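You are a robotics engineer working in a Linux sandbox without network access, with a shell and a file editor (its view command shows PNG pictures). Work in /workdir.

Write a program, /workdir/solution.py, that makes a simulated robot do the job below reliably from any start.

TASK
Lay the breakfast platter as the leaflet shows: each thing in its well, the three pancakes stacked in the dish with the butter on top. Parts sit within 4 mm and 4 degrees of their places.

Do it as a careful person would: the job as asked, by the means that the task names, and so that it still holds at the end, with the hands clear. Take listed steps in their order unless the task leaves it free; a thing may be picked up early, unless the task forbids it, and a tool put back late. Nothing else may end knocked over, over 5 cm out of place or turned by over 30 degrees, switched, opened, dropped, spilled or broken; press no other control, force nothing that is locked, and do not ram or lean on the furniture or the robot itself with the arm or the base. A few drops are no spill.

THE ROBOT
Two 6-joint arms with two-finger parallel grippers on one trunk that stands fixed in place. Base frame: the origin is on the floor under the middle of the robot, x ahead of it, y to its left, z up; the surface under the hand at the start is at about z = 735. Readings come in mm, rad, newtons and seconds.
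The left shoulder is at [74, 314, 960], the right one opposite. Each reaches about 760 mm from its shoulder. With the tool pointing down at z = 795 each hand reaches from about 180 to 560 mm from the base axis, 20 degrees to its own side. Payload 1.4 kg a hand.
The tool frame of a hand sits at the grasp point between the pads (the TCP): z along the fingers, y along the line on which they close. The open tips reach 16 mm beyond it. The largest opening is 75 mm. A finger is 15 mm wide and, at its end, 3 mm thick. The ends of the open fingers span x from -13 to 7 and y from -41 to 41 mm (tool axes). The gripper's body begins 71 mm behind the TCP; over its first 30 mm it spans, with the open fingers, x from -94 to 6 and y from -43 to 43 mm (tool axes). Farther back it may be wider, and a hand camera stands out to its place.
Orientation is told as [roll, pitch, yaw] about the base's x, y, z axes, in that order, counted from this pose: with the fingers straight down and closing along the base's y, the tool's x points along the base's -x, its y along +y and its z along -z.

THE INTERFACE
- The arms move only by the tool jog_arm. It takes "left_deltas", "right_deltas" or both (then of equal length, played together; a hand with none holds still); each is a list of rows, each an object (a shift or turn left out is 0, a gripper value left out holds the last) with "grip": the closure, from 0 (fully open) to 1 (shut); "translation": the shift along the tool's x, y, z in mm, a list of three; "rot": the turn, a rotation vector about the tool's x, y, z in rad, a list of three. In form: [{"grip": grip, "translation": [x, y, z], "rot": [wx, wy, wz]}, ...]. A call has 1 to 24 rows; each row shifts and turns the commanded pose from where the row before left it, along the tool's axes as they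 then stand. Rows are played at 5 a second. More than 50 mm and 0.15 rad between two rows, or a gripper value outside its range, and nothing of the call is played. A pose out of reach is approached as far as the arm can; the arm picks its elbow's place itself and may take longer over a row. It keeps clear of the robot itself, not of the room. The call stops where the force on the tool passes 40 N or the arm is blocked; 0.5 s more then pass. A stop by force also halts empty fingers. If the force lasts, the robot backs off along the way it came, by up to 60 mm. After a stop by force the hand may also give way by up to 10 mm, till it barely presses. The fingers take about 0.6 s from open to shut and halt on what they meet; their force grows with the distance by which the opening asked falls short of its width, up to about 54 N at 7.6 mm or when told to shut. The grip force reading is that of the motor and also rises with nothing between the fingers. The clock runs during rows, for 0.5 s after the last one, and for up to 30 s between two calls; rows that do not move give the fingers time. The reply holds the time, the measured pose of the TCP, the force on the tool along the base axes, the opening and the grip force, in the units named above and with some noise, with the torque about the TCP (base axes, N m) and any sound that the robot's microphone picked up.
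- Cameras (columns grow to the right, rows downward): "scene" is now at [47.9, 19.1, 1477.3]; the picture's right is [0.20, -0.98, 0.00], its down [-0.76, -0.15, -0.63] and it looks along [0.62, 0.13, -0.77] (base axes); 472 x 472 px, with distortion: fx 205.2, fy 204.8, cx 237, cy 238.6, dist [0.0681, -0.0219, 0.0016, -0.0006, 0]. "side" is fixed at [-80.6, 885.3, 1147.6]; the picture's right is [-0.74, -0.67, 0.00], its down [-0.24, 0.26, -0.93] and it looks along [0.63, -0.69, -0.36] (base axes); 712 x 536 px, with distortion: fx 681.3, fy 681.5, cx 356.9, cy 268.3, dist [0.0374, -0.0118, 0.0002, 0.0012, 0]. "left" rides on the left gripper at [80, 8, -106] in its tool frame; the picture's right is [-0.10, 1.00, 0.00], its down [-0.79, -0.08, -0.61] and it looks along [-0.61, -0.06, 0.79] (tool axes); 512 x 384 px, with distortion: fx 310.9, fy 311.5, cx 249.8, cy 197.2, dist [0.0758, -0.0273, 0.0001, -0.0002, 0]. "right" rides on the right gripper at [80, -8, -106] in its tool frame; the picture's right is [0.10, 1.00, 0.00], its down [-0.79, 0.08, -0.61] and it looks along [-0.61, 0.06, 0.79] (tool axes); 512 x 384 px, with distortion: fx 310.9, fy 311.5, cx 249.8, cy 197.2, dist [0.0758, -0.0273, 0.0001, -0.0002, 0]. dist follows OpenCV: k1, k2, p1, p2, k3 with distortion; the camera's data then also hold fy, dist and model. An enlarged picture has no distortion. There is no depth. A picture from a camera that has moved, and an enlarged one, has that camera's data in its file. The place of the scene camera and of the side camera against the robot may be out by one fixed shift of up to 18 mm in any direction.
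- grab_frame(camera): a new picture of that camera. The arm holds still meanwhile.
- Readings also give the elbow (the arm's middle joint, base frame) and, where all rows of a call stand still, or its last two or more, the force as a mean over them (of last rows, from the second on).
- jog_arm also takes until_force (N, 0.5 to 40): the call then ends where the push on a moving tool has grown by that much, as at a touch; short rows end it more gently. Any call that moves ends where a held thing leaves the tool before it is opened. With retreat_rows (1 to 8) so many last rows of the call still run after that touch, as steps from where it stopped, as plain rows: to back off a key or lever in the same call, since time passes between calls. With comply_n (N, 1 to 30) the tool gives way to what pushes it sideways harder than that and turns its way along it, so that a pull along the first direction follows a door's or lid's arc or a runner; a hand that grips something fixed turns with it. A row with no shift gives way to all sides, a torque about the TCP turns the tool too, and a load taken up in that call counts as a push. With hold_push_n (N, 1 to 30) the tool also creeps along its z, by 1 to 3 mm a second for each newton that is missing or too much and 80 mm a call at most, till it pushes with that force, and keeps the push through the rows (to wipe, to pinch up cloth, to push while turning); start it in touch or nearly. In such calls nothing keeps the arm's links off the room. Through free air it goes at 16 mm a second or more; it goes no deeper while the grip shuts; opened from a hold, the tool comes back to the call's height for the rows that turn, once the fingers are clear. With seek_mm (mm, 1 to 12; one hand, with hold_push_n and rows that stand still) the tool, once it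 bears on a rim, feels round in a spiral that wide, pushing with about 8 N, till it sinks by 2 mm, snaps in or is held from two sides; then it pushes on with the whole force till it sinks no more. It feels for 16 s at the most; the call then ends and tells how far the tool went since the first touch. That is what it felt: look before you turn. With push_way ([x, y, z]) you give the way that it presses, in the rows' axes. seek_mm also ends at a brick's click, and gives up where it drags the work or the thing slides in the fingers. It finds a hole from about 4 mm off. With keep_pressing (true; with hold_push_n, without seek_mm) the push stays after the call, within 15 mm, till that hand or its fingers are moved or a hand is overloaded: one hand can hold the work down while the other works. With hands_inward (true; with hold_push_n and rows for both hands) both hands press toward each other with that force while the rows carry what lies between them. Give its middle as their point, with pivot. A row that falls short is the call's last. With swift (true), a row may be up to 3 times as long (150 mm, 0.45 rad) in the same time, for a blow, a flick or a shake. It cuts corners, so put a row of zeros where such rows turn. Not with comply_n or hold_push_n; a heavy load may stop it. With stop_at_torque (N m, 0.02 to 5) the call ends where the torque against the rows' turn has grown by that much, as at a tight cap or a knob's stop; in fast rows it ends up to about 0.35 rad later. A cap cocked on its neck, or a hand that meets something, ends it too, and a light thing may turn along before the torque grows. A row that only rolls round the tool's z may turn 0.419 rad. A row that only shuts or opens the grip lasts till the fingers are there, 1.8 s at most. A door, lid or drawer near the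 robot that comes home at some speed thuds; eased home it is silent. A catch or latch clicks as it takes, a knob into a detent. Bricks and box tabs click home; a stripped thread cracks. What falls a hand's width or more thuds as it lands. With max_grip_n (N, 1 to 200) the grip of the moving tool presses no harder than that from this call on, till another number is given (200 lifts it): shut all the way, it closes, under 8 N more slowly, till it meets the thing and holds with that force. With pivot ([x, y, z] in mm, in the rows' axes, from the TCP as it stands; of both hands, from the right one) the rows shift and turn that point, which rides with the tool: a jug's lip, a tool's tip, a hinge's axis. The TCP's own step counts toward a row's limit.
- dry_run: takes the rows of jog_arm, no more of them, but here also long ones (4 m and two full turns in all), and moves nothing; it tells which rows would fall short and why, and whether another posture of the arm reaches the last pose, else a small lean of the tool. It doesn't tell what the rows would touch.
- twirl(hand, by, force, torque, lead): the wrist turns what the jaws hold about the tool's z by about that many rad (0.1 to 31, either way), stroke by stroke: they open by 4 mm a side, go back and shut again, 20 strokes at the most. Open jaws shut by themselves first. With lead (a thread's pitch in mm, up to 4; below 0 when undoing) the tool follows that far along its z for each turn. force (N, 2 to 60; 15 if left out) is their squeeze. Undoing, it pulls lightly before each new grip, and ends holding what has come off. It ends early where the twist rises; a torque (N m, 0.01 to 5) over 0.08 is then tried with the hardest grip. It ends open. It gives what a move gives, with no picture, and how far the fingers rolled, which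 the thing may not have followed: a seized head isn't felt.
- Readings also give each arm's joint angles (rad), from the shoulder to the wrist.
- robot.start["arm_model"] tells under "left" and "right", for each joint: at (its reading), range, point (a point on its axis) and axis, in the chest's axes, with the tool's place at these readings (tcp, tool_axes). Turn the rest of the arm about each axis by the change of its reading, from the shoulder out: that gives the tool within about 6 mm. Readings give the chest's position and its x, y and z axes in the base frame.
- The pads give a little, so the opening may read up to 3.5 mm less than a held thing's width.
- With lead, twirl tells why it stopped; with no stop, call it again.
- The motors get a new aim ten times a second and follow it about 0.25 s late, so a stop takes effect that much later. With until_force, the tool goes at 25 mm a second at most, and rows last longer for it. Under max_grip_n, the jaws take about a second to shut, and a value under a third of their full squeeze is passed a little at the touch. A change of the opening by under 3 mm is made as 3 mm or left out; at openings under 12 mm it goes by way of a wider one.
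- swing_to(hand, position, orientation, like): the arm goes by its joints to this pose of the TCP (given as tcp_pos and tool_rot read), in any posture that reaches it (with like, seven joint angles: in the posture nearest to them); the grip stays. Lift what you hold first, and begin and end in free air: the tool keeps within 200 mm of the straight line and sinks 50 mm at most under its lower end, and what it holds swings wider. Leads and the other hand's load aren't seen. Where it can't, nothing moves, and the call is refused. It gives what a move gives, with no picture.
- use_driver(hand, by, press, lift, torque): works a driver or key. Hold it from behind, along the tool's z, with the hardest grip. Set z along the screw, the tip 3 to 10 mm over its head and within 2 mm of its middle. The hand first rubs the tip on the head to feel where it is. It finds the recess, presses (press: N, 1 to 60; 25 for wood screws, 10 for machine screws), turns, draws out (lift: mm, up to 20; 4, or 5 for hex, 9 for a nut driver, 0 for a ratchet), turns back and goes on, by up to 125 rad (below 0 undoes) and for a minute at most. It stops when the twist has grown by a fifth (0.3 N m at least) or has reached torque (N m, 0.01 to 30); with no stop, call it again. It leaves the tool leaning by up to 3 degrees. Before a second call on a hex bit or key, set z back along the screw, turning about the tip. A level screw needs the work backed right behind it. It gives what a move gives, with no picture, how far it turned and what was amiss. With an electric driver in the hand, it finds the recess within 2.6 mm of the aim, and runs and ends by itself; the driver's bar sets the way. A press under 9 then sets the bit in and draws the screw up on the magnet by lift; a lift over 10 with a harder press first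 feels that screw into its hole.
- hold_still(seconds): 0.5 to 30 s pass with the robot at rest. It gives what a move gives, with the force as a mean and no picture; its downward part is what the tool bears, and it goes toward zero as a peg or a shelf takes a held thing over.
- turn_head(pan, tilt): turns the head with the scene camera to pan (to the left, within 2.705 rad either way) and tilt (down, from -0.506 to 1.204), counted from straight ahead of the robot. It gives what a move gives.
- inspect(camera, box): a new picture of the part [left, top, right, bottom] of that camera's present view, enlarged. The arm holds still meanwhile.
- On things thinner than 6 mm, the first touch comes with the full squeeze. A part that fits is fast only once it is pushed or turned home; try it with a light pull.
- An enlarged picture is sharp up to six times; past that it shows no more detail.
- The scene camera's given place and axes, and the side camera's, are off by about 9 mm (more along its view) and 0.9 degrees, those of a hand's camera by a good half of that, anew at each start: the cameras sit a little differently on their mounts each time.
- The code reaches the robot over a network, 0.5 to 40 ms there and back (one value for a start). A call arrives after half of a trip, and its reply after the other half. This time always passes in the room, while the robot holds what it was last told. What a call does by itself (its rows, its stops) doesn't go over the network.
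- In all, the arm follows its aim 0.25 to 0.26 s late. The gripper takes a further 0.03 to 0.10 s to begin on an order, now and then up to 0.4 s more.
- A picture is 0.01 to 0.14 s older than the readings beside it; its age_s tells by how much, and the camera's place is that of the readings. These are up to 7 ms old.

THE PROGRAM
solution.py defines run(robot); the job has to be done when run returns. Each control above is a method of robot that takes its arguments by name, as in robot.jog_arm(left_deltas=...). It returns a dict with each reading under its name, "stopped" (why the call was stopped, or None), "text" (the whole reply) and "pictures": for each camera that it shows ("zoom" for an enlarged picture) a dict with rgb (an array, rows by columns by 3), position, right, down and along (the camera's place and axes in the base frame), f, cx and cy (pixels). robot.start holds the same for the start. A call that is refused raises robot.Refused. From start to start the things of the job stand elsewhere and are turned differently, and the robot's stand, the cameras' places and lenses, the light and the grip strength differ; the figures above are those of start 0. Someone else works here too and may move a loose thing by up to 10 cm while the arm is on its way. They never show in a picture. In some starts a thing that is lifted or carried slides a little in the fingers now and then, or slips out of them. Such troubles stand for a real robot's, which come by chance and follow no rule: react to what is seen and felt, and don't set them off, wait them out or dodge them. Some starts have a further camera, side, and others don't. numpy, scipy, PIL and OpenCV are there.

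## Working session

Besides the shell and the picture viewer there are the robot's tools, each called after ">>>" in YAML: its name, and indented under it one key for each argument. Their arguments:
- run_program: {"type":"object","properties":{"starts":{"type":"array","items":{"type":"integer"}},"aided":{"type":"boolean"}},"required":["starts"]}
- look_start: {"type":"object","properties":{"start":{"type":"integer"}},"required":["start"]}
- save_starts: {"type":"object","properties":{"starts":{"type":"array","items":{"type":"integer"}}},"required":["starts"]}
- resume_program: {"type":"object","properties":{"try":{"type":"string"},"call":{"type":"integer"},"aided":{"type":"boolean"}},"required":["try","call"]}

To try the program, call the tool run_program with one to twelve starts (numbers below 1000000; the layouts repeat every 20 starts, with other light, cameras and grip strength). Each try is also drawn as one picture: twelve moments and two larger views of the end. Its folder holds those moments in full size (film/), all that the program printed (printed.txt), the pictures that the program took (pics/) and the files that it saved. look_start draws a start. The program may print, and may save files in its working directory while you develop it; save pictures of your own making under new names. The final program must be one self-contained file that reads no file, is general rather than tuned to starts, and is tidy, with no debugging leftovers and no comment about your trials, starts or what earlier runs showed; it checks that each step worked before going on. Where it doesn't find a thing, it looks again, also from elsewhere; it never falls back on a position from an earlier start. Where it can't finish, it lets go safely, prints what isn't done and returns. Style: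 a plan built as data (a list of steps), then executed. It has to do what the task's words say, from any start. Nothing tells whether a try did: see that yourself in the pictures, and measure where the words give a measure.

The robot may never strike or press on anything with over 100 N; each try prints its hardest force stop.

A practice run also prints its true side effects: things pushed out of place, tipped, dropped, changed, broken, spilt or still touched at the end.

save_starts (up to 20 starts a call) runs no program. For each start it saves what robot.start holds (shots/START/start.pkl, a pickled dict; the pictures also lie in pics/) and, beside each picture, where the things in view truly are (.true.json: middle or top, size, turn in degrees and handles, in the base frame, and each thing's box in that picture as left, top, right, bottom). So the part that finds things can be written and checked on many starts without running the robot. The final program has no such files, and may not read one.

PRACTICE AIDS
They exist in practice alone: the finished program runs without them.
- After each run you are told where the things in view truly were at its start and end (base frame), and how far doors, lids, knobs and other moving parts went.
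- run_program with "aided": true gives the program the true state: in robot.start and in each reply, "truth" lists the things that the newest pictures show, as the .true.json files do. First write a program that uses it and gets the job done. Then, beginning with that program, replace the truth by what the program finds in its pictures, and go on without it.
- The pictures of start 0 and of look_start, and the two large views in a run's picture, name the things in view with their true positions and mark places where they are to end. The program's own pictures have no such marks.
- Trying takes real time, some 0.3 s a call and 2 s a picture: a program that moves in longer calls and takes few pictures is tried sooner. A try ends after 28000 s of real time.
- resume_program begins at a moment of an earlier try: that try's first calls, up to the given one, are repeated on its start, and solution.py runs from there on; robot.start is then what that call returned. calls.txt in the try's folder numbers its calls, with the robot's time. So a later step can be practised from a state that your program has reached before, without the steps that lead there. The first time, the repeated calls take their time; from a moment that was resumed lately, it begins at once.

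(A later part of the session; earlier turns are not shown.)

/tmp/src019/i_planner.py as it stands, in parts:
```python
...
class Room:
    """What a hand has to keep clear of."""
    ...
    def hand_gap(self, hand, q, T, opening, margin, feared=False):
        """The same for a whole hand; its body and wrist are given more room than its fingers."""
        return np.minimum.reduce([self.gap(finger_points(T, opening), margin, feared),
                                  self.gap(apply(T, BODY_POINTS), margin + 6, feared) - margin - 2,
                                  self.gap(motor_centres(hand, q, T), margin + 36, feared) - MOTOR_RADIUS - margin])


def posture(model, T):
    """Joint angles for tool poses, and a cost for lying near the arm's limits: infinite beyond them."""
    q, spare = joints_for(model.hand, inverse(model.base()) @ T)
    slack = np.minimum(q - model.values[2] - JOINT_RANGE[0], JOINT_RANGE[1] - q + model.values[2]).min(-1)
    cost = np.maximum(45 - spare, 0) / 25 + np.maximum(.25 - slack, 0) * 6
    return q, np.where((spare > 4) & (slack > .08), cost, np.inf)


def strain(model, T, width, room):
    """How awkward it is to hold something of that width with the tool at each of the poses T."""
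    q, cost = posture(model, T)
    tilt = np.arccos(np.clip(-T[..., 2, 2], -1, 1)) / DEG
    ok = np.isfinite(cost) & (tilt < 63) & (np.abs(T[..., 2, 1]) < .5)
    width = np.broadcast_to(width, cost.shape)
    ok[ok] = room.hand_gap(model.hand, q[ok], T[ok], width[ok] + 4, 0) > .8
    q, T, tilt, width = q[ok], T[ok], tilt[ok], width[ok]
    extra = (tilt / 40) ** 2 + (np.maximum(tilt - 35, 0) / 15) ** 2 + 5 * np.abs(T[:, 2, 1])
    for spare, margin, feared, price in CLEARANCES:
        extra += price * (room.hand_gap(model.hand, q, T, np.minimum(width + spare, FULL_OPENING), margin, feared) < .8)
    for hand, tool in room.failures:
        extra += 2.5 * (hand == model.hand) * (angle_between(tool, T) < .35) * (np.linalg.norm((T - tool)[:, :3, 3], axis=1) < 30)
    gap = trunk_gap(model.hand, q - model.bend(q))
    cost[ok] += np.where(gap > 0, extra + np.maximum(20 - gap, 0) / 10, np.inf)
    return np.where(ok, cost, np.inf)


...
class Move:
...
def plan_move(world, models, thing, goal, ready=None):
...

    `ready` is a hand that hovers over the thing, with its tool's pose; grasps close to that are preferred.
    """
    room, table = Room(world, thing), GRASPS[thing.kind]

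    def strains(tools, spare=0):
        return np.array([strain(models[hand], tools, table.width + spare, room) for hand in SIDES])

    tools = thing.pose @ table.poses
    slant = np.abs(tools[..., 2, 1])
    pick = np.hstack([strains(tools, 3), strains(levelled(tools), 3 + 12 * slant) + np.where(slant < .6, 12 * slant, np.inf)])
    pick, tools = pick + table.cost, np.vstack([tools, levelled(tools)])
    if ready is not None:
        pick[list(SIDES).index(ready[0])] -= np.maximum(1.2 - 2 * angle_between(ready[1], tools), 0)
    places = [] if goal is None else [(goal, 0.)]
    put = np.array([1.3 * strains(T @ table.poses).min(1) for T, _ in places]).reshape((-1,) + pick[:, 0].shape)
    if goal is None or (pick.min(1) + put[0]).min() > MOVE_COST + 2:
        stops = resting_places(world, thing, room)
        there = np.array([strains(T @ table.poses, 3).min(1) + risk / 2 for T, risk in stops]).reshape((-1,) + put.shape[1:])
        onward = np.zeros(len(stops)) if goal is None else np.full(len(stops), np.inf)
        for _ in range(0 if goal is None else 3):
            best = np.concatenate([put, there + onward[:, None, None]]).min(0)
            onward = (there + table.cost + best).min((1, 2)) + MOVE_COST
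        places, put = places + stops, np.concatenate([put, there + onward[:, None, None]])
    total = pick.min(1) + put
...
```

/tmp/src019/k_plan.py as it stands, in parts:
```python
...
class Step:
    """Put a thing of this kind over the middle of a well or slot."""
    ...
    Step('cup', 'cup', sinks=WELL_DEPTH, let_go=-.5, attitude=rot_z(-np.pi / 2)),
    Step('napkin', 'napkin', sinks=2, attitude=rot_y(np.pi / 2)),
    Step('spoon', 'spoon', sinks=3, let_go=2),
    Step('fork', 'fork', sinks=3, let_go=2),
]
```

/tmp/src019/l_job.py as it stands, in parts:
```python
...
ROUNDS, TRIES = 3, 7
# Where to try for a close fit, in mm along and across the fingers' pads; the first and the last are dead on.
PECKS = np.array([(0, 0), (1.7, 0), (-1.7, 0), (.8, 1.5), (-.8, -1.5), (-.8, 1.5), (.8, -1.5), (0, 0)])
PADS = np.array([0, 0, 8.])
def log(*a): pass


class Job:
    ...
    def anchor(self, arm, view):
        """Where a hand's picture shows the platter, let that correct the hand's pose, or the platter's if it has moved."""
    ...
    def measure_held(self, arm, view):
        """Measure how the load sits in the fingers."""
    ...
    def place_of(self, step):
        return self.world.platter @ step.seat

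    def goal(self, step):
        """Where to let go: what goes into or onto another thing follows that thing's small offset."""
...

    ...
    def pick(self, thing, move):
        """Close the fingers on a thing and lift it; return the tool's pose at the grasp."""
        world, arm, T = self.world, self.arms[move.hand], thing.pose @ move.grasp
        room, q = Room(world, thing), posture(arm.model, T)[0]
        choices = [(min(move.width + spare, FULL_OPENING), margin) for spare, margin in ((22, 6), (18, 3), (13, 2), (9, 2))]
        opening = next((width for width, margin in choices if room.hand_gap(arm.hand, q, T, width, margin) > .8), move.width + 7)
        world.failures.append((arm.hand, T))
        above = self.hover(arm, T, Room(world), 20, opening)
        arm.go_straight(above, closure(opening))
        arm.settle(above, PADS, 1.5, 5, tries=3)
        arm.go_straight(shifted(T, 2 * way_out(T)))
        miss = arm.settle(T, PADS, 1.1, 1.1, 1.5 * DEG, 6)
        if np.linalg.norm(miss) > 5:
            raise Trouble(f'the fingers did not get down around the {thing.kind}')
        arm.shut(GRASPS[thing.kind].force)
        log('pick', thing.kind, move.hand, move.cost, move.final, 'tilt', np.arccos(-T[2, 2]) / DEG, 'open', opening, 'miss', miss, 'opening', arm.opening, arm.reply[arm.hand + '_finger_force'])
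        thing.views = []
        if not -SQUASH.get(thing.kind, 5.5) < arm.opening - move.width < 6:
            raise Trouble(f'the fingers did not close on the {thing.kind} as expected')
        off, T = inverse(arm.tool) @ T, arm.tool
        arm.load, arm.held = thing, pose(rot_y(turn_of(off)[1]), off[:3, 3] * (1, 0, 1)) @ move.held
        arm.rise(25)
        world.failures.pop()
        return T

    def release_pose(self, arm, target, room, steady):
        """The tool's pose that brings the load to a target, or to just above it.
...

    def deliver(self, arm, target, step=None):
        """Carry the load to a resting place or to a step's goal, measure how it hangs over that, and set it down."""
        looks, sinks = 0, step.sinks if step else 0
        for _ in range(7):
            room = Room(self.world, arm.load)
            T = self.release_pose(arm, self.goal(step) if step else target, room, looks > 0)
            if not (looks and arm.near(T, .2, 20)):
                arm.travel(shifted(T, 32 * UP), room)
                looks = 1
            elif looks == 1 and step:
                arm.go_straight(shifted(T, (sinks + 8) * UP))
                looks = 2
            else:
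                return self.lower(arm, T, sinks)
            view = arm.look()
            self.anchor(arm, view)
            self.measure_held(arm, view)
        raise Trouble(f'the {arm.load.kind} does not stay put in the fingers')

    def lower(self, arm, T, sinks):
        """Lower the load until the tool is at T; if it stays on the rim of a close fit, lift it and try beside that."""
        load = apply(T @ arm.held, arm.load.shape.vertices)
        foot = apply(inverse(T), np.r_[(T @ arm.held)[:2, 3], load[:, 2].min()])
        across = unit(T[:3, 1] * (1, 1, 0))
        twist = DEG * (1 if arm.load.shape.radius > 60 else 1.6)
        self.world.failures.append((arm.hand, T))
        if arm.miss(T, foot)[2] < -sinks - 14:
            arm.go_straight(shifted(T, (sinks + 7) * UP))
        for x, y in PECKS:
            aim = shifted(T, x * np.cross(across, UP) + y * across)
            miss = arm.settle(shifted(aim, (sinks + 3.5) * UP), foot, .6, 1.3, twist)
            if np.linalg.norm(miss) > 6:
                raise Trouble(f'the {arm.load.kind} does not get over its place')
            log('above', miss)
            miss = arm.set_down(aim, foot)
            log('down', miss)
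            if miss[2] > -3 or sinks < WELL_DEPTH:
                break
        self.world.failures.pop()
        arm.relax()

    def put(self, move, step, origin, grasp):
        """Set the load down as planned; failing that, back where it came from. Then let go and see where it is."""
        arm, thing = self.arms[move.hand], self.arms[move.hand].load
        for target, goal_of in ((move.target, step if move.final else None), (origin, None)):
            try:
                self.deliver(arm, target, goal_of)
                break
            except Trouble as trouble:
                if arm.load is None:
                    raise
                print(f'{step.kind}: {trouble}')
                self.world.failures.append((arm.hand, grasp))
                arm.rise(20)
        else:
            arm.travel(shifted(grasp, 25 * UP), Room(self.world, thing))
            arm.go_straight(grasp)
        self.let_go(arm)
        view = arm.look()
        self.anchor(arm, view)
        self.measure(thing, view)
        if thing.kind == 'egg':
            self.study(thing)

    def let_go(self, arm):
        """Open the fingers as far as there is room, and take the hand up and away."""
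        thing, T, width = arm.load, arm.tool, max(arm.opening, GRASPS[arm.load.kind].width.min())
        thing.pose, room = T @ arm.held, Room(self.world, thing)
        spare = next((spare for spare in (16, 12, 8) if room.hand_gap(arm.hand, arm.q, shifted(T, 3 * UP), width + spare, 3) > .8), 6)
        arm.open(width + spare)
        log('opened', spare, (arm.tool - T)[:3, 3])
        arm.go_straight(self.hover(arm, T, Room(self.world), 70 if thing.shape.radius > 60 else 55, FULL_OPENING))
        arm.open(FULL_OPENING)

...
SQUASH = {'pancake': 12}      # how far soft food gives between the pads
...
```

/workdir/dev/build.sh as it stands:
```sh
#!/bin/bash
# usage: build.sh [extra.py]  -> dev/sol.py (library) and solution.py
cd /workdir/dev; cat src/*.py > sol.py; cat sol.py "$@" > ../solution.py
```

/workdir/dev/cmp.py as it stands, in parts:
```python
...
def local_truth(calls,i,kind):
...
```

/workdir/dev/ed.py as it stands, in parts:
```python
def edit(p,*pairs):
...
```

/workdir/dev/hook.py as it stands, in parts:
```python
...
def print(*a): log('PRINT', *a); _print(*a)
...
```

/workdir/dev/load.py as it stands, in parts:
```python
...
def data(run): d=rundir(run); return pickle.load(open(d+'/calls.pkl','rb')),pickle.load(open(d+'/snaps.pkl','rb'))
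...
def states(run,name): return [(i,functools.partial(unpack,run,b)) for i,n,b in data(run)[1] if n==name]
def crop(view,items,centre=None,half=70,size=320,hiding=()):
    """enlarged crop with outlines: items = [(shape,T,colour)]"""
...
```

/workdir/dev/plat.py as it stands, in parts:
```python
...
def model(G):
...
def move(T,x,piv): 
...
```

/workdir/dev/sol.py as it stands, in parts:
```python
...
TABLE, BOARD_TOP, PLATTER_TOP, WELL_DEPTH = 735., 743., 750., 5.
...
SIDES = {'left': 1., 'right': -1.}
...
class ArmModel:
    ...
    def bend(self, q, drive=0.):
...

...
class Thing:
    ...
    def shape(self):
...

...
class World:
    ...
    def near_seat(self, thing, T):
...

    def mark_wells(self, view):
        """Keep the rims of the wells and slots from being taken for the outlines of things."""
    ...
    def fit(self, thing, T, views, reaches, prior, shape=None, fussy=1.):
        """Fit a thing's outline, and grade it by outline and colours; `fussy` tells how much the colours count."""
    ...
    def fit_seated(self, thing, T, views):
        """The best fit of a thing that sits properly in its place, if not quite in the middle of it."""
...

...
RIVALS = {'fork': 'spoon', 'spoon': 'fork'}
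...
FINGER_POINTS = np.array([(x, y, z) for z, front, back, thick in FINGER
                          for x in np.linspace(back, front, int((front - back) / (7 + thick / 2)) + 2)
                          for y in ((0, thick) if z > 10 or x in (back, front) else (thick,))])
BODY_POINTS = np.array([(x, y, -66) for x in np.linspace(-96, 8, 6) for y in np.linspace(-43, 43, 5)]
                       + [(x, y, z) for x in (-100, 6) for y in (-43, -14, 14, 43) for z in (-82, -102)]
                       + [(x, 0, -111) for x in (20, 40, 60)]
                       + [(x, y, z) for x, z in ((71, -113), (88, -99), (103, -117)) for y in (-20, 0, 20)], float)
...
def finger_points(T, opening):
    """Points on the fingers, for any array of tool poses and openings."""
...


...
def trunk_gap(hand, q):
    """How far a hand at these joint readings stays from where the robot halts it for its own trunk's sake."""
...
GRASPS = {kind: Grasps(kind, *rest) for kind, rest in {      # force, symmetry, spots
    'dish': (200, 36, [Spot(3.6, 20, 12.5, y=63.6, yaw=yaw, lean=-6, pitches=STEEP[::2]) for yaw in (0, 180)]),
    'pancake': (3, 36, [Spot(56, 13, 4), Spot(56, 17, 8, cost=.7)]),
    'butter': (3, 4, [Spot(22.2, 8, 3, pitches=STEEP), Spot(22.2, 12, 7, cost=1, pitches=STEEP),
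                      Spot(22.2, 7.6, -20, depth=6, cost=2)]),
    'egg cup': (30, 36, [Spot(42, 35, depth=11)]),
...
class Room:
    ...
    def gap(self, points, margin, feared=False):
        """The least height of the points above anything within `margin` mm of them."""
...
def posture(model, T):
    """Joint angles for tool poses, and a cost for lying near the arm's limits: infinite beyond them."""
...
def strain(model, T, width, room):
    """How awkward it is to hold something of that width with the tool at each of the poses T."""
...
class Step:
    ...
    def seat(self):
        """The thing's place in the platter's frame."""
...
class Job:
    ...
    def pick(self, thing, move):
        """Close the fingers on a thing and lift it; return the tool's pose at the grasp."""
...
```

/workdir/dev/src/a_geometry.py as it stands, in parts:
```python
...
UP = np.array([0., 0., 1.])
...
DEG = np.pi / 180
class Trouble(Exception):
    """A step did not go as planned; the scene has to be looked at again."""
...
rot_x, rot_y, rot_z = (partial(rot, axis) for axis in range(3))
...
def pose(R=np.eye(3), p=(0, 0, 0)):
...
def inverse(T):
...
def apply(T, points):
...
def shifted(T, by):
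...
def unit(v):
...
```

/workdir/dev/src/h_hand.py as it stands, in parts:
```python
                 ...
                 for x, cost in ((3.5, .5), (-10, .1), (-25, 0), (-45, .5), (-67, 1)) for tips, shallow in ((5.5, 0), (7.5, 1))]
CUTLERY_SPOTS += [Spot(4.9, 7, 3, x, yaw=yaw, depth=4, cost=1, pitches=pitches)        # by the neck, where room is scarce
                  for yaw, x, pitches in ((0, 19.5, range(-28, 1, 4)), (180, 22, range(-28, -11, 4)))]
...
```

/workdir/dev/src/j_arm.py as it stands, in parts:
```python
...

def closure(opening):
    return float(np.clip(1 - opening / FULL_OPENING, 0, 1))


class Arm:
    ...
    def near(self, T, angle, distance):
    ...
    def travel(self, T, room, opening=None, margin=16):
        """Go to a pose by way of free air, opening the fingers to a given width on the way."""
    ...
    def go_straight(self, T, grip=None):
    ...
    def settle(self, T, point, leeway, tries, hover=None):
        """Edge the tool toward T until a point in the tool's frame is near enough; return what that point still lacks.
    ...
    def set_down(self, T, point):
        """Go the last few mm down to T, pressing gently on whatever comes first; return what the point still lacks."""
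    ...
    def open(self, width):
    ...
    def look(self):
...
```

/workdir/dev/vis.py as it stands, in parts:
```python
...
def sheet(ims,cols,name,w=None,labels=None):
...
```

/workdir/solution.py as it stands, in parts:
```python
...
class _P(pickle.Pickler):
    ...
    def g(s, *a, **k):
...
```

```bash
cd /workdir/dev; cat > /tmp/e1.py <<'EOF'
from ed import edit
edit('j_arm.py',
("def closure(opening):", """def within(across, along, degrees):
    \"\"\"A leeway for a twist: level and vertical shifts in mm, and turns.\"\"\"
    return np.array([across, across, along] + [degrees * DEG] * 3)


def closure(opening):"""))
edit('k_plan.py',
("Step('napkin', 'napkin', sinks=2, attitude=rot_y(np.pi / 2)),\n    Step('spoon', 'spoon', sinks=3, let_go=2),\n    Step('fork', 'fork', sinks=3, let_go=2),",
 "Step('napkin', 'napkin', sinks=WELL_DEPTH, attitude=rot_y(np.pi / 2)),\n    Step('spoon', 'spoon', sinks=WELL_DEPTH, let_go=1),\n    Step('fork', 'fork', sinks=WELL_DEPTH, let_go=1),"))
edit('l_job.py',
(("# Where to try for a close fit","PADS ="),
"""# Where to try for a close fit, in mm along and across the fingers' pads.
PECKS = np.array([(0, 0), (0, 0), (1.5, 0), (-1.5, 0), (0, 0), (.8, 1.3), (-.8, -1.3), (-.8, 1.3), (.8, -1.3), (0, 0)])
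"""),
("arm.settle(above, PADS, 1.5, 5, tries=3)","arm.settle(above, PADS, within(1.5, 5, 2.5), 3)"),
("miss = arm.settle(T, PADS, 1.1, 1.1, 1.5 * DEG, 6)","miss = arm.settle(T, PADS, within(1, 1, 1.5), 10)"),
("if not -SQUASH.get(thing.kind, 5.5) < arm.opening - move.width < 6:","if not -SQUASH.get(thing.kind, min(5.5, .65 * move.width)) < arm.opening - move.width < 6:"),
(("    def deliver(","    def put("),
'''    def deliver(self, arm, target, step=None):
        """Carry the load to a resting place or to a step's goal, measure how it hangs over that, and set it down."""
        looks = 0
        for _ in range(7):
            room = Room(self.world, arm.load)
            T = self.release_pose(arm, self.goal(step) if step else target, room, looks > 0)
            depth = max(step.sinks - (T @ arm.held - self.place_of(step))[2, 3], 0) if step else 0
            if not (looks and arm.near(T, .2, 20)):
                arm.travel(shifted(T, 32 * UP), room)
                looks = 1
            elif looks == 1 and step:
                arm.go_straight(shifted(T, (depth + 7) * UP))
                looks = 2
            else:
                return self.lower(arm, T, depth)
            view = arm.look()
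            self.anchor(arm, view)
            self.measure_held(arm, view)
        raise Trouble(f'the {arm.load.kind} does not stay put in the fingers')

    def lower(self, arm, T, depth):
        """Lower the load until the tool is at T, which takes it `depth` mm into a close fit; if it stays on the rim, try again."""
        load = apply(T @ arm.held, arm.load.shape.vertices)
        foot = apply(inverse(T), np.r_[(T @ arm.held)[:2, 3], load[:, 2].min()])
        across = unit(T[:3, 1] * (1, 1, 0))
        leeway = within(.6, 1, .8 if arm.load.shape.radius > 60 else 1.5)
        self.world.failures.append((arm.hand, T))
        if arm.miss(T, foot)[2] < -depth - 14:
            arm.go_straight(shifted(T, (depth + 6) * UP))
        for x, y in PECKS:
            aim = shifted(T, x * np.cross(across, UP) + y * across)
            miss = arm.settle(shifted(aim, max(depth - 1, 0) * UP), foot, leeway, 16, hover=(3, 9))
            if np.linalg.norm(miss) > 4:
                raise Trouble(f'the {arm.load.kind} does not get over its place')
            log('above', miss)
            miss = arm.set_down(aim, foot)
            log('down', miss, depth)
            if miss[2] > -.6 * depth or depth < 3:
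                break
        self.world.failures.pop()

'''),
("""        spare = next((spare for spare in (16, 12, 8) if room.hand_gap(arm.hand, arm.q, shifted(T, 3 * UP), width + spare, 3) > .8), 6)
        arm.open(width + spare)""",
"""        spare = next((spare for spare in (16, 12, 8) if room.hand_gap(arm.hand, arm.q, shifted(T, 2 * UP), width + spare, 2) > .8), 6)
        arm.open(max(width + spare, 13))"""))
edit('i_planner.py',
("cost = np.maximum(45 - spare, 0) / 25 + np.maximum(.25 - slack, 0) * 6","cost = np.maximum(45 - spare, 0) / 25 + np.maximum(25 - spare, 0) / 6 + np.maximum(.25 - slack, 0) * 6"))
EOF
python /tmp/e1.py; bash build.sh; grep -n "cannot be put" ../runs/019*/log.txt; cat sp1.py
```

```text
../runs/019_start1/log.txt:268:[508] PRINT spoon: the spoon cannot be put there the way it is held
../runs/019_start2/log.txt:299:[615] PRINT spoon: the spoon cannot be put there the way it is held
../runs/019_start2/log.txt:310:[647] PRINT spoon: the spoon cannot be put there the way it is held
../runs/019_start2/log.txt:330:[699] PRINT spoon: the spoon cannot be put there the way it is held
../runs/019_start2/log.txt:331:[700] PRINT spoon: the spoon cannot be put there the way it is held
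../runs/019_start2/log.txt:347:[753] PRINT spoon: the spoon cannot be put there the way it is held
../runs/019_start2/log.txt:398:[856] PRINT spoon: the spoon cannot be put there the way it is held
from load import *
import copy
for run,call in (('019_2',612),('019_1',507)):
    i,f=[s for s in states(run,'deliver') if s[0]>=call][0]; job,a=f(); arm,target,step=a; world=job.world; thing=arm.load
    room=Room(world,thing); P=world.platter
    for t in world.others(thing):
        if t.kind in('dish','cup','cruet','egg'): print(t.kind,apply(inverse(P),t.pose[:3,3]))
    goal=job.goal(step); T=goal@inverse(arm.held); print(run,i,arm.hand,'tool in platter',(inverse(P)@T)[:3,3],(inverse(P)@T)[:3,:3].T, arm.opening)
    for lift in (0,3,5):
        Tl=shifted(T,lift*UP); q,c=posture(arm.model,Tl)
        fp=finger_points(Tl,arm.opening+4); g=room.gap(fp[:,None],0); k=g.argmin()
        bp=apply(Tl,BODY_POINTS); gb=room.gap(bp[:,None],6)-2
        print(lift,c,'finger',g[k],apply(inverse(P),fp[k]),FINGER_POINTS[k%len(FINGER_POINTS)],'body',gb.min(),BODY_POINTS[gb.argmin()],'trunk',trunk_gap(arm.hand,q-arm.model.bend(q)))
    tab=GRASPS['spoon']
    for h in SIDES:
        s=strain(job.models[h],goal@tab.poses[0],tab.width,room).reshape(2,5,2,-1)
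        print(h); 
        for yaw in range(2):
            for x in range(5): print(yaw,x,' '.join('%2.0f'%v if np.isfinite(v) else ' .' for v in s[yaw,x,0]),' | ',' '.join('%2.0f'%v if np.isfinite(v) else ' .' for v in s[yaw,x,1]))Traceback (most recent call last):
  File "/tmp/e1.py", line 1, in <module>
    from ed import edit
ModuleNotFoundError: No module named 'ed'
```

```bash
cd /workdir/dev; PYTHONPATH=. python /tmp/e1.py; bash build.sh; cat > sp2.py <<'EOF'
from load import *
def fix(job):
    for a in job.arms.values():
        if not hasattr(a,'sag'): a.sag=np.zeros(6)
for run,call in (('019_2',612),('019_2',693),('019_1',507)):
    i,f=[s for s in states(run,'deliver') if s[0]>=call][0]; job,a=f(); fix(job); arm,target,step=a; world=job.world; thing=arm.load
    room=Room(world,thing); P=world.platter
    goal=job.goal(step); T=goal@inverse(arm.held); print(run,i,arm.hand,'tool in platter',(inverse(P)@T)[:3,3],(inverse(P)@T)[:3,2], arm.opening)
    for lift in (0,3,5):
        Tl=shifted(T,lift*UP); q,c=posture(arm.model,Tl)
        fp=finger_points(Tl,arm.opening+4); g=room.gap(fp[:,None],0); k=g.argmin()
        bp=apply(Tl,BODY_POINTS); gb=room.gap(bp[:,None],6)-2
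        print(lift,c,'finger',g[k].round(1),apply(inverse(P),fp[k]),FINGER_POINTS[k%len(FINGER_POINTS)],'body',gb.min().round(1),BODY_POINTS[gb.argmin()],'trunk',trunk_gap(arm.hand,q-arm.model.bend(q)).round(1))
    tab=GRASPS['spoon']
    if call!=693:
      for h in SIDES:
        for sp in (0,2,4):
            s=strain(job.models[h],goal@tab.poses[0],tab.width+sp,room)
            o=np.argsort(s)[:6]; print(h,sp,[(int(k),round(float(s[k]),1)) for k in o if np.isfinite(s[k])],'neck',s[500:])
EOF
python sp2.py
```

```text
019_2 613 left tool in platter [-99.31 -88.    19.18] [ 0.33 -0.   -0.94] 19.2
0 0.9805603894568198 finger 2.1 [-99.68 -99.6    2.09] [-6.  0. 16.] body 62.7 [-96. -43. -66.] trunk 7.9
3 0.9811608172398381 finger 5.1 [-99.68 -99.6    5.09] [-6.  0. 16.] body 65.7 [-96. -43. -66.] trunk 8.0
5 0.9815610752918205 finger 7.1 [-99.68 -99.6    7.09] [-6.  0. 16.] body 67.7 [-96. -43. -66.] trunk 8.0
left 0 [(492, 2.8), (467, 2.8), (493, 5.7), (468, 5.7), (36, 7.3), (506, 7.3)] neck [ inf 7.66 7.55 7.46 7.39 7.34 7.31  inf  inf  inf  inf  inf  inf]
left 2 [(492, 2.8), (467, 2.8), (493, 5.7), (468, 5.7), (506, 7.3), (505, 7.3)] neck [7.79 7.66 7.55 7.46 7.39 7.34 7.31  inf  inf  inf  inf  inf  inf]
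left 4 [(492, 3.4), (467, 3.4), (493, 6.3), (468, 6.3)] neck [inf inf inf inf inf inf inf inf inf inf inf inf inf]
right 0 [(36, 7.3), (506, 7.3), (505, 7.3), (504, 7.4), (503, 7.5), (502, 7.5)] neck [ inf 7.66 7.55 7.46 7.39 7.34 7.31  inf  inf  inf  inf  inf  inf]
right 2 [(506, 7.3), (505, 7.3), (504, 7.4), (503, 7.5), (502, 7.5), (501, 7.7)] neck [7.79 7.66 7.55 7.46 7.39 7.34 7.31  inf  inf  inf  inf  inf  inf]
right 4 [] neck [inf inf inf inf inf inf inf inf inf inf inf inf inf]
019_2 694 left tool in platter [-97.6  -88.    17.29] [ 0.34 -0.   -0.94] 19.2
0 0.9964745558566919 finger 0.2 [-97.84 -99.6    0.21] [-6.  0. 16.] body 60.0 [-96. -43. -66.] trunk 9.2
3 0.9970750238641499 finger 3.2 [-97.84 -99.6    3.21] [-6.  0. 16.] body 63.0 [-96. -43. -66.] trunk 9.2
5 0.9974753085078611 finger 5.2 [-97.84 -99.6    5.21] [-6.  0. 16.] body 65.0 [-96. -43. -66.] trunk 9.2
019_1 508 right tool in platter [-27.01 -88.    16.81] [ 0.14  0.   -0.99] 19.4
0 0.0 finger -4.3 [ -40.99 -115.2    48.17] [  9.5  15.5 -33. ] body 15.6 [-96. -43. -66.] trunk 99.2
3 0.0 finger -1.3 [ -40.99 -115.2    51.17] [  9.5  15.5 -33. ] body 18.6 [-96. -43. -66.] trunk 99.3
5 0.0 finger 0.7 [ -40.99 -115.2    53.17] [  9.5  15.5 -33. ] body 20.6 [-96. -43. -66.] trunk 99.4
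left 0 [(503, 5.5), (502, 5.5), (501, 5.7), (504, 5.7), (505, 6.1), (232, 6.6)] neck [ inf 5.66 5.55 5.46 5.66 6.11  inf  inf  inf  inf  inf  inf  inf]
left 2 [(232, 6.6), (231, 7.2), (206, 7.2), (503, 7.5), (175, 7.5), (502, 7.5)] neck [ inf 7.66 7.55 7.46 7.66 8.11  inf  inf  inf  inf  inf  inf  inf]
left 4 [(503, 7.5), (502, 7.5), (501, 7.7), (504, 7.7), (505, 8.1), (232, 8.6)] neck [ inf 7.66 7.55 7.46 7.66 8.11  inf  inf  inf  inf  inf  inf  inf]
right 0 [(505, 5.3), (504, 5.4), (503, 5.5), (502, 5.5), (501, 5.7), (232, 6.5)] neck [ inf 5.66 5.55 5.46 5.39 5.34  inf  inf  inf  inf  inf  inf  inf]
right 2 [(232, 6.5), (231, 7.1), (206, 7.1), (35, 7.3), (10, 7.3), (505, 7.3)] neck [ inf 7.66 7.55 7.46 7.39 7.34  inf  inf  inf  inf  inf  inf  inf]
right 4 [(505, 7.3), (504, 7.4), (503, 7.5), (502, 7.5), (501, 7.7), (230, 7.7)] neck [ inf 7.66 7.55 7.46 7.39 7.34  inf  inf  inf  inf  inf  inf  inf]
```

```bash
cd /workdir/dev; cat > /tmp/e2.py <<'EOF'
from ed import edit
edit('i_planner.py',
("np.maximum(20 - gap, 0) / 10, np.inf)","np.maximum(22 - gap, 0) / 6, np.inf)"),
("""    put = np.array([1.3 * strains(T @ table.poses).min(1) for T, _ in places]).reshape((-1,) + pick[:, 0].shape)
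""","""    put = np.array([1.3 * release_strains(T @ table.poses).min(1) for T, _ in places]).reshape((-1,) + pick[:, 0].shape)
"""),
("""    tools = thing.pose @ table.poses
    slant""","""    def release_strains(tools):
        \"\"\"The load never sits in the fingers just as planned: a release costs more if that can spoil it.\"\"\"
        return strains(tools) + 3 * np.isinf(sum(strains(tools @ pose(rot_y(a)), 2) for a in (-3 * DEG, 3 * DEG)))

    tools = thing.pose @ table.poses
    slant"""))
edit('h_hand.py',("depth=4, cost=1, pitches=pitches)","depth=4, pitches=pitches)"))
EOF
PYTHONPATH=. python /tmp/e2.py; bash build.sh; grep -n "fork" ../runs/019_start1/log.txt | tail -12; sed -n '/pick fork/,$p' ../runs/019_start1/log.txt | cut -c1-200 | head -60
```

```text
12:[9] spot fork p[ 319.2 -253.3  750.8] z[0.01 0.   1.  ] g0.98 m0.99 s1.00
288:[553] measure fork p[ 319.8 -253.4  750.6] z[ 0. -0.  1.] g0.98 m0.99,0.97 s1.00,0.85
289:[560] pick fork right 1.45 True tilt 19.96 open 41.20 miss [ 0.6  0.1 -0.4] opening 19.20 27.90
291:[564] held fork p[365.9 130.8 791.7] z[0. 0. 1.] g0.93 m0.93 s0.79 [ 0.2  0.5 -0.5] [ 0.2  0.2 -0.1]
293:[566] held fork p[370.9 134.5 770.2] z[-0.01 -0.01  1.  ] g0.93 m0.93 s0.79 [-0.   0.1 -0.2] [ 0.2 -0.1 -0.1]
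300:[581] measure fork p[370.3 132.7 752.9] z[-0. -0.  1.] g0.58 m0.58 s0.88
301:[581] error fork [1.3 2.3 0. ] 2.04
317:[591] confirm fork p[369.1 132.1 752.9] z[0. 0. 1.] g0.87 m0.87 s1.00 [-1.2 -0.6 -0. ] 1.04
335:[602] confirm fork p[369.  132.1 752.9] z[0. 0. 1.] g0.87 m0.87 s1.00 [-1.3 -0.6 -0. ] 1.03
353:[614] confirm fork p[369.  132.2 752.9] z[0. 0. 1.] g0.88 m0.88 s1.00 [-1.2 -0.6 -0. ] 1.00
[560] pick fork right 1.45 True tilt 19.96 open 41.20 miss [ 0.6  0.1 -0.4] opening 19.20 27.90
[564] platter? [np.float32(0.5147053)] [np.float32(0.13481481)] [ 36.2 112.5   0.3]
[564] held fork p[365.9 130.8 791.7] z[0. 0. 1.] g0.93 m0.93 s0.79 [ 0.2  0.5 -0.5] [ 0.2  0.2 -0.1]
[566] anchor [ 0.1  0.7 -0.1] [-0. -0. -0.]
[566] held fork p[370.9 134.5 770.2] z[-0.01 -0.01  1.  ] g0.93 m0.93 s0.79 [-0.   0.1 -0.2] [ 0.2 -0.1 -0.1]
[574] above [ 0.9 -2.3  1.9]
[576] down [ 0.5 -1.6 -3.1]
[578] opened 16 [ 0.5 -0.3  0. ]
[581] anchor [-0.3  1.3  0. ] [0. 0. 0.]
[581]   free p[365.1 130.  758.1] z[0.01 0.01 1.  ] g0.59 m0.59 s0.86
[581]   seat p[370.3 132.7 752.9] z[-0. -0.  1.] g0.58 m0.58 s0.88
[581] measure fork p[370.3 132.7 752.9] z[-0. -0.  1.] g0.58 m0.58 s0.88
[581] error fork [1.3 2.3 0. ] 2.04
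[589] anchor [-0.2  0.   0.1] [-0. -0. -0.]
[589] confirm butter p[355.4  39.5 830.4] z[-0.  0.  1.] g0.93 m0.93 s1.00 [0.1 1.3 0. ] -0.59
[589] confirm pancake p[354.9  41.1 811.1] z[-0. -0.  1.] g0.74 m0.74 s1.00 [0.2 2.2 0. ] -0.29
[589] confirm egg p[455.9 -97.3 800.9] z[0.02 0.02 1.  ] g0.75 m0.75 s1.00 [-0.6 -0.5  0. ] -0.44
[589] confirm lid p[471.1  77.  793.2] z[0.04 0.04 1.  ] g0.89 m0.89 s1.00 [ 0.4 -0.6  0. ] -0.56
[589] confirm cruet p[469.6  -6.2 789.9] z[-0.  0.  1.] g0.79 m0.79 s1.00 [ 0.1 -0.5 -0. ] -0.00
[589] confirm pancake p[357.7  38.9 787.1] z[0. 0. 1.] g0.65 m0.68 s0.29 [ 0.8  0.5 -0. ] 0.16
[589] confirm cup p[ 332.7 -103.3  774.6] z[-0.  0.  1.] g0.97 m0.97 s1.00 [ 0.5 -0.6  0. ] 1.17
[589] confirm pot p[471.9  75.2 764.9] z[0. 0. 1.] g0.94 m0.94 s0.33 [ 2.5 -1.5  0. ] 0.01
[591] anchor [-0.9  0.1  0.4] [0. 0. 0.]
[591] measure pot p[458.   69.7 826.9] z[-0.83 -0.51  0.24] g0.21 m0.21 s1.00
[591] confirm egg cup p[457.4 -97.1 764.1] z[-0.  0.  1.] g0.79 m0.79 s0.39 [0.3 0.7 0. ] -0.05
[591] confirm pancake p[356.6  40.9 763. ] z[ 0. -0.  1.] g0.74 m0.87 s0.38 [-0.2  1.3  0. ] -0.10
[591] confirm napkin p[377.3 182.9 761.4] z[ 1.   -0.01 -0.  ] g0.95 m0.95 s1.00 [ 0.2  1.  -0. ] 0.01
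[591] confirm dish p[356.8  38.5 758.6] z[-0.  0.  1.] g0.91 m0.91 s0.99 [-0.3  1.7  0. ] 2.00
[591] confirm fork p[369.1 132.1 752.9] z[0. 0. 1.] g0.87 m0.87 s1.00 [-1.2 -0.6 -0. ] 1.04
[591] confirm spoon p[368.  -50.4 752.9] z[ 0. -0.  1.] g0.78 m0.78 s1.00 [-0.6  0.6 -0. ] 0.37
[591] PRINT pot: no way to move the lid
[600] anchor [-0.2 -0.   0.1] [-0. -0. -0.]
[600] confirm butter p[355.4  39.5 830.4] z[-0.  0.  1.] g0.93 m0.93 s1.00 [0.  1.3 0. ] -0.53
[600] confirm pot p[458.8  73.2 827. ] z[-0.83 -0.5   0.24] g0.07 m0.19 s1.00 [0.9 3.5 0. ] -0.48
[602] anchor [-1.  -0.4  0.6] [-0.  0. -0.]
[602] measure pot p[475.3  78.1 830.1] z[ 0.98 -0.    0.2 ] g0.61 m0.61 s1.00
[602] confirm pancake p[354.9  41.1 811.1] z[-0. -0.  1.] g0.73 m0.73 s1.00 [0.3 2.1 0. ] -0.23
[602] confirm egg p[455.8 -97.3 800.9] z[0.02 0.02 1.  ] g0.72 m0.72 s1.00 [-0.7 -0.5  0. ] -0.44
[602] confirm lid p[471.1  76.7 793.2] z[0.04 0.04 1.  ] g1.00 m1.00 s0.49 [ 0.4 -0.9  0. ] -0.26
[602] confirm cruet p[469.6  -6.2 789.9] z[-0.  0.  1.] g0.88 m0.88 s1.00 [ 0.  -0.5 -0. ] -0.04
[602] confirm pancake p[357.7  38.9 787.1] z[0. 0. 1.] g0.64 m0.67 s0.29 [ 0.8  0.5 -0. ] -0.01
[602] confirm cup p[ 332.7 -103.3  774.6] z[-0.  0.  1.] g0.97 m0.97 s1.00 [ 0.5 -0.5  0. ] 1.08
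[602] confirm egg cup p[457.4 -97.1 764.1] z[-0.  0.  1.] g0.79 m0.79 s0.39 [0.3 0.8 0. ] -0.04
[602] confirm pancake p[356.6  40.8 763. ] z[ 0. -0.  1.] g0.76 m0.88 s0.38 [-0.2  1.3  0. ] -0.07
[602] confirm napkin p[377.2 182.9 761.4] z[ 1.   -0.01 -0.  ] g0.96 m0.96 s1.00 [ 0.1  1.  -0. ] 0.01
[602] confirm dish p[356.8  38.5 758.6] z[-0.  0.  1.] g0.91 m0.91 s0.99 [-0.3  1.7  0. ] 1.99
[602] confirm fork p[369.  132.1 752.9] z[0. 0. 1.] g0.87 m0.87 s1.00 [-1.3 -0.6 -0. ] 1.03
[602] confirm spoon p[368.  -49.8 752.9] z[ 0. -0.  1.] g0.75 m0.75 s1.00 [-0.6  1.2 -0. ] -0.26
[602] PRINT pot: no way to move the lid
[611] anchor [-0.2 -0.   0.1] [-0. -0. -0.]
[611] confirm butter p[355.4  39.6 830.4] z[-0.  0.  1.] g0.93 m0.93 s1.00 [0.1 1.4 0. ] -0.54
[611] confirm pot p[470.6  76.1 830.1] z[0.98 0.   0.2 ] g0.08 m0.13 s1.00 [-4.7 -1.9 -0. ] 0.38
[614] anchor [ 0.  -1.4  0.1] [-0. -0.  0.]
[614] measure pot p[481.3  73.8 829.7] z[ 0.99 -0.    0.13] g0.62 m0.62 s1.00
[614] confirm pancake p[354.9  41.1 811.1] z[-0. -0.  1.] g0.76 m0.76 s1.00 [0.3 2.1 0. ] -0.36
[614] confirm egg p[455.9 -97.4 800.9] z[0.02 0.02 1.  ] g0.77 m0.77 s1.00 [-0.6 -0.6  0. ] -0.41
[614] confirm lid p[471.1  76.8 793.2] z[0.04 0.04 1.  ] g1.00 m1.00 s0.56 [ 0.5 -0.8  0. ] -0.35
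[614] confirm cruet p[469.7  -6.1 789.9] z[-0.  0.  1.] g0.80 m0.80 s1.00 [ 0.1 -0.5 -0. ] -0.05
[614] confirm pancake p[357.7  38.9 787.1] z[0. 0. 1.] g0.64 m0.67 s0.29 [ 0.8  0.5 -0. ] 0.07
[614] confirm cup p[ 332.7 -103.3  774.6] z[-0.  0.  1.] g0.97 m0.97 s1.00 [ 0.5 -0.6  0. ] 1.11
```

```bash
cd /workdir/dev; sed -n '/pick fork/,$p' ../runs/019_start18/log.txt | cut -c1-200 | head -90; cat cmp.py
```

```text
[529] pick fork right 0.47 True tilt 11.84 open 41.20 miss [0.8 0.1 0. ] opening 19.20 27.70
[533] anchor [-0.4  0.4  0.2] [-0. -0. -0.]
[533] held fork p[390.9  90.6 793.5] z[-0.02 -0.02  1.  ] g0.93 m0.93 s0.80 [-0.7  0.3  0.3] [-0.3 -0.6  0.4]
[535] anchor [ 0.5 -0.3 -0.1] [-0.  -0.  -0.1]
[535] held fork p[395.2  87.3 769.4] z[-0.01  0.    1.  ] g0.87 m0.87 s0.81 [-0.  -0.3 -0.2] [ 0.3  0.2 -0.4]
[543] above [2.4 2.2 4.5]
[544] down [-2.  -2.6 -2.2]
[546] opened 16 [1.2 0.  0.9]
[549] anchor [-0.6  1.2 -0.3] [-0. -0.  0.]
[549]   free p[400.   86.1 752.4] z[ 0.01 -0.02  1.  ] g0.73 m0.73 s0.91
[549]   seat p[400.   86.  752.9] z[ 0. -0.  1.] g0.71 m0.71 s0.90
[549] measure fork p[400.   86.  752.9] z[ 0. -0.  1.] g0.71 m0.71 s0.90
[549] error fork [ 5.7 -0.2 -0. ] 0.46
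[553] anchor [-0.7 -0.4 -0.1] [ 0.  -0.  -0.1]
[553]   free p[399.7  85.  752.7] z[ 0.01 -0.04  1.  ] g0.76 m0.77,0.75 s0.91,1.00
[553]   seat p[400.4  85.  752.9] z[ 0. -0.  1.] g0.77 m0.77,0.77 s0.90,1.00
[553] measure fork p[400.4  85.  752.9] z[ 0. -0.  1.] g0.77 m0.77,0.77 s0.90,1.00
[561] pick fork left 1.27 True tilt 0.01 open 41.20 miss [ 0.5 -0.2  0.8] opening 19.20 27.40
[564] anchor [-0.1  0.   0.3] [ 0. -0.  0.]
[564] held fork p[393.2  87.1 783.9] z[ 0.01 -0.    1.  ] g0.90 m0.91 s0.30 [ 0.9 -0.   0.1] [0.  0.1 0. ]
[566] anchor [-0.2  0.1  0. ] [ 0.  -0.  -0.1]
[566] held fork p[398.   84.9 768.1] z[-0.02 -0.    1.  ] g0.83 m0.89 s0.28 [0.2 0.1 0. ] [-0.  -0.9 -0. ]
[569] above [ 0.1 -0.6 -0.3]
[570] down [ 1.3 -0.1  1.8]
[572] opened 16 [-0.3 -0.2 -0. ]
[575] anchor [ 0.5  0.3 -0.1] [0. 0. 0.]
[575]   free p[391.7  85.8 752.9] z[ 0.01 -0.03  1.  ] g0.75 m0.75 s1.00
[575]   seat p[391.5  85.5 752.9] z[ 0. -0.  1.] g0.85 m0.85 s1.00
[575] measure fork p[391.5  85.5 752.9] z[ 0. -0.  1.] g0.85 m0.85 s1.00
[575] error fork [-2.8 -0.7 -0. ] 0.95
[582] anchor [-0.1 -0.   0. ] [ 0.  -0.1 -0. ]
[582] confirm butter p[383.   -7.8 830.6] z[ 0. -0.  1.] g1.00 m1.00 s1.00 [0.1 0.1 0. ] 0.71
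[582] confirm pancake p[383.1  -7.8 811.1] z[-0. -0.  1.] g0.93 m0.93 s1.00 [-0.3  0.5  0. ] -0.39
[582] confirm egg p[ 487.8 -139.8  800.7] z[-0.02  0.02  1.  ] g0.78 m0.78 s0.96 [-1.3 -0.3  0. ] -0.11
[582] confirm lid p[497.8  33.9 792.4] z[0. 0. 1.] g0.93 m0.93 s1.00 [ 0.6  0.1 -0. ] 0.05
[582] confirm cruet p[498.5 -48.1 790. ] z[-0. -0.  1.] g0.94 m0.94 s1.00 [ 0.1  0.2 -0. ] 0.04
[582] confirm pancake p[382.9  -6.4 787. ] z[ 0. -0.  1.] g0.85 m0.85 s0.42 [1.3 0.6 0. ] -0.18
[582] confirm cup p[ 362.6 -146.7  774.6] z[-0.  0.  1.] g0.90 m0.90 s1.00 [ 0.5 -0.4  0. ] 0.79
[582] confirm pot p[496.8  34.  765. ] z[0. 0. 1.] g0.00 m0.00 s0.23 [ 0. -0.  0.] 0.00
[582] confirm egg cup p[ 488.8 -140.2  764.1] z[-0. -0.  1.] g0.85 m0.85 s0.50 [-0.2 -0.4  0. ] -0.08
[582] confirm pancake p[383.4  -9.7 763.2] z[0. 0. 1.] g0.78 m0.78 s0.31 [-0.5 -0.1  0. ] -0.24
[582] confirm napkin p[402.9 140.6 761.6] z[ 1.    0.01 -0.  ] g0.91 m0.91 s1.00 [-0.4  0.7 -0. ] -0.01
[582] confirm dish p[382.9  -8.  758.7] z[-0.  0.  1.] g0.91 m0.91 s0.96 [-0.2  0.1  0. ] 0.81
[582] confirm spoon p[397.3 -95.7 752.9] z[ 0. -0.  1.] g0.86 m0.86 s1.00 [-1.   0.5 -0. ] -1.34
[582] confirm fork p[391.8  85.1 752.9] z[0. 0. 1.] g0.88 m0.88 s1.00 [ 0.3 -0.4 -0. ] 0.12
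[582] PRINT The platter is laid.
[582] end real 1189
"""python cmp.py 019 [limit] : measured poses against truth, in the platter's frame"""
from load import *
import re,collections
NAMES={'dish':'blue pancake dish','pancake':'mini pancake','butter':'butter cube','egg cup':'white egg cup','egg':'boiled egg','cup':'blue coffee cup','cruet':'corked syrup cruet','pot':'white jam pot','lid':'jam pot lid','napkin':'rolled red napkin','fork':'dessert fork','spoon':'egg spoon'}
def truth_at(calls,i,name):
    for j in list(range(i-1,-1,-1)):
        ts=[t for t in calls[j][2].get('truth') or [] if t['name']==name]
        if ts: return ts
def local_truth(calls,i,kind):
    P=truth_at(calls,i,'breakfast platter')[0]; R=rot_z(np.radians(P['yaw']+90)); out=[]
    for t in truth_at(calls,i,NAMES[kind]):
        c=np.array(t['centre']); 
        if kind=='cup': c=c-10*np.array([np.cos(np.radians(t['yaw'])),np.sin(np.radians(t['yaw'])),0])
        out.append((R.T@(c-np.r_[P['centre'][:2],0]),t))
    return out
def rows(run):
    (start,calls),snaps=data(run); P=unpack(run,[b for i,n,b in snaps if n=='approach'][0])[0].world.platter
    for l in open(rundir(run)+'/log.txt'):
        m=re.match(r'\[(\d+)\] +(measure|held) (.*?) p\[(.*?)\] z\[(.*?)\] g(\S+) m(\S+)',l)
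        if not m: continue
        i=int(m[1]); p=np.array(m[4].split(),float); z=np.array(m[5].split(),float)
        loc=P[:3,:3].T@(p-np.r_[P[:2,3],0]); c,t=min(local_truth(calls,i,m[3]),key=lambda x:np.linalg.norm(x[0]-loc))
        onp=abs(loc[1])<180
        yield i,m[2]+('+' if onp else ''),m[3],loc-c,np.degrees(np.arctan2(np.hypot(*z[:2]),z[2])),t['tilt'],float(m[6]),m[7].count(',')+1
if __name__=='__main__':
    lim=float(sys.argv[2]) if len(sys.argv)>2 else 3; S=collections.defaultdict(list)
    for d in sorted(glob.glob(f'/workdir/runs/{sys.argv[1].replace("_","_start")}'+('' if '_' in sys.argv[1] else '*'))):
        run=d.split('/')[-1].replace('start','')
        for i,w,k,e,tilt,tt,g,n in rows(run):
            if np.linalg.norm(e)<8: S[k,w].append(e)
            if np.linalg.norm(e)>lim+2*(w[-1]!='+') or (k!='napkin' and abs(tilt-tt)>3.5): print(run,i,w,k,e.round(1),'tilt %.0f/%d g%.2f n%d'%(tilt,tt,g,n))
    for k in sorted({k for k,w in S}): print('%-8s'%k,' | '.join('%s n%d %s sd%s'%(w,len(S[k,w]),np.mean(S[k,w],0).round(1),np.std(S[k,w],0).round(1)) for w in ('held+','measure+') if S[k,w]))
```

```bash
cd /workdir/dev; cat > ro1.py <<'EOF'
from load import *
from cmp import local_truth
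ims=[];labels=[]
for run in ('019_1','019_18','019_2','019_3'):
    calls=data(run)[0][1]
    for i,f in states(run,'measure'):
        if i<480: continue
        job,a=f(); thing,view=a; w=job.world
        if thing.kind not in RIVALS or not w.near_seat(thing,thing.pose): continue
        w.mark_wells(view); seat=w.platter@thing.seat
        c,t=local_truth(calls,i,thing.kind)[0]
        print(run,i,thing.kind,'truth',(c-thing.seat[:3,3]*(1,1,0)).round(1),'tilt',t['tilt'],'cam',apply(inverse(seat),view.pose[:3,3]).round())
        fs=w.fit_seated(thing,thing.pose,[view]); out=[]
        for roll in (-22,-15,-8,0,8,15,22):
            R=rot_x(roll*DEG); z=7.9*np.cos(roll*DEG)-7.9+ (9.6-3.3)*abs(np.sin(roll*DEG))+3.3*(1-np.cos(roll*DEG))
            best=None
            for dy in (0,np.sign(roll)*3):
                G=seat@pose(R,(0,dy,z)); G=shifted(G,(seat[:3,0]@(fs.pose-seat)[:3,3])*seat[:3,0])
                def prior(T):
                    lean=np.cross(T[:3,2],G[:3,2]); return np.diag([0,0,2,5/DEG,5/DEG,0]),np.r_[0,0,2*(G-T)[2,3],5/DEG*lean]
                ft=w.fit(thing,G,[view],(3,2,1.5,1,1),prior,fussy=.4)
                if best is None or ft.merit>best.merit: best=ft
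            out.append((roll,best))
        print('   ',' | '.join('%d: %.2f y%.1f'%(r,b.merit,apply(inverse(seat),b.pose[:3,3])[1]) for r,b in out))
        b=max(out,key=lambda x:x[1].merit)[1]
        if t['tilt']>3 or len(ims)<1: ims.append(crop(view,[(thing.shape,b.pose,(0,255,0))],half=90,size=560)); labels.append(f'{run} {i}')
vis.sheet(ims,2,'ro1',labels=labels)
EOF
python ro1.py
```

```text
019_1 551 spoon truth [  0.   1. 753.] tilt 0 cam [-87. -12. 172.]
    -22: 1.03 y0.6 | -15: 1.14 y0.6 | -8: 1.05 y0.1 | 0: 0.98 y-0.4 | 8: 0.99 y0.0 | 15: 1.06 y0.4 | 22: 1.07 y0.5
019_1 581 fork truth [ -1.   1. 755.] tilt 15 cam [-119.  -13.  152.]
    -22: 0.79 y0.3 | -15: 0.99 y0.3 | -8: 0.93 y0.2 | 0: 0.69 y2.2 | 8: 0.86 y2.7 | 15: 1.01 y0.1 | 22: 1.09 y0.3
019_18 521 spoon truth [  0.4  -1.5 753. ] tilt 0 cam [-95. -12. 173.]
    -22: 1.01 y-1.3 | -15: 0.98 y-1.2 | -8: 0.96 y-2.1 | 0: 0.94 y-0.8 | 8: 0.75 y-0.9 | 15: 0.88 y-1.1 | 22: 1.04 y-1.5
019_18 549 fork truth [  3.7   2.4 756. ] tilt 17 cam [-112.   -9.  184.]
    -22: 0.74 y2.6 | -15: 0.85 y-2.5 | -8: 0.85 y-2.3 | 0: 0.95 y-0.3 | 8: 1.01 y-0.0 | 15: 1.12 y1.2 | 22: 1.17 y1.3
019_18 553 fork truth [  3.7   2.4 756. ] tilt 17 cam [-147.    6.  171.]
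    -22: 0.73 y-2.9 | -15: 0.81 y-2.8 | -8: 0.86 y-0.4 | 0: 1.06 y-1.4 | 8: 1.10 y1.1 | 15: 1.17 y1.3 | 22: 1.18 y1.5
019_18 575 fork truth [ -2.4  -0.5 753. ] tilt 0 cam [-152.   11.  193.]
    -22: 0.95 y0.6 | -15: 0.92 y1.5 | -8: 1.12 y-2.7 | 0: 1.01 y-0.6 | 8: 1.11 y2.7 | 15: 1.06 y-0.1 | 22: 0.85 y0.4
019_2 832 fork truth [ -2.   1. 753.] tilt 0 cam [-159.    7.  161.]
    -22: 0.94 y0.8 | -15: 0.96 y-0.2 | -8: 0.90 y0.6 | 0: 0.93 y0.6 | 8: 1.09 y1.1 | 15: 1.13 y1.3 | 22: 1.00 y1.4
019_2 841 fork truth [ -2.   1. 753.] tilt 0 cam [ -4. -11. 214.]
    -22: 1.13 y1.1 | -15: 1.23 y1.1 | -8: 1.19 y0.8 | 0: 0.84 y0.8 | 8: 0.98 y2.2 | 15: 1.15 y1.0 | 22: 1.22 y1.1
019_2 913 spoon truth [  1.   0. 753.] tilt 0 cam [-23.  -4. 208.]
    -22: 1.41 y0.1 | -15: 1.35 y0.0 | -8: 0.94 y0.9 | 0: 0.68 y-0.1 | 8: 0.87 y2.9 | 15: 0.81 y0.4 | 22: 1.00 y0.4
019_3 742 spoon truth [  3.  -1. 753.] tilt 0 cam [-204.   -4.  124.]
    -22: 0.88 y-2.0 | -15: 0.93 y-1.4 | -8: 1.13 y-1.1 | 0: 1.12 y-0.9 | 8: 0.98 y-0.4 | 15: 0.83 y1.2 | 22: 0.87 y-1.4
019_3 746 spoon truth [  3.  -1. 753.] tilt 0 cam [-187.   19.   95.]
    -22: 0.88 y-1.2 | -15: 0.86 y-2.3 | -8: 0.99 y-1.9 | 0: 1.16 y-1.6 | 8: 0.93 y-1.3 | 15: 0.85 y-1.8 | 22: 0.83 y-0.4
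019_3 777 spoon truth [ -2.   0. 753.] tilt 0 cam [-190.   10.  110.]
    -22: 0.74 y1.0 | -15: 0.85 y1.0 | -8: 0.91 y1.1 | 0: 0.90 y-0.9 | 8: 0.84 y1.1 | 15: 0.77 y1.2 | 22: 0.71 y0.4
019_3 810 fork truth [ -2.   0. 753.] tilt 3 cam [-164.   -3.  125.]
    -22: 0.78 y-0.1 | -15: 0.94 y0.7 | -8: 0.98 y-2.3 | 0: 0.80 y-1.1 | 8: 0.94 y2.8 | 15: 0.82 y-0.3 | 22: 0.77 y3.0
019_3 814 fork truth [ -2.   0. 753.] tilt 3 cam [-149.   12.  161.]
    -22: 0.71 y1.9 | -15: 0.78 y1.8 | -8: 0.94 y-0.2 | 0: 0.83 y1.5 | 8: 1.00 y2.8 | 15: 0.97 y3.0 | 22: 0.82 y3.2
019_3 840 fork truth [  1.   1. 753.] tilt 0 cam [-150.   13.  177.]
    -22: 0.87 y2.2 | -15: 0.90 y2.0 | -8: 1.15 y-1.9 | 0: 0.96 y-0.5 | 8: 1.07 y3.2 | 15: 0.95 y1.0 | 22: 0.86 y1.4
```

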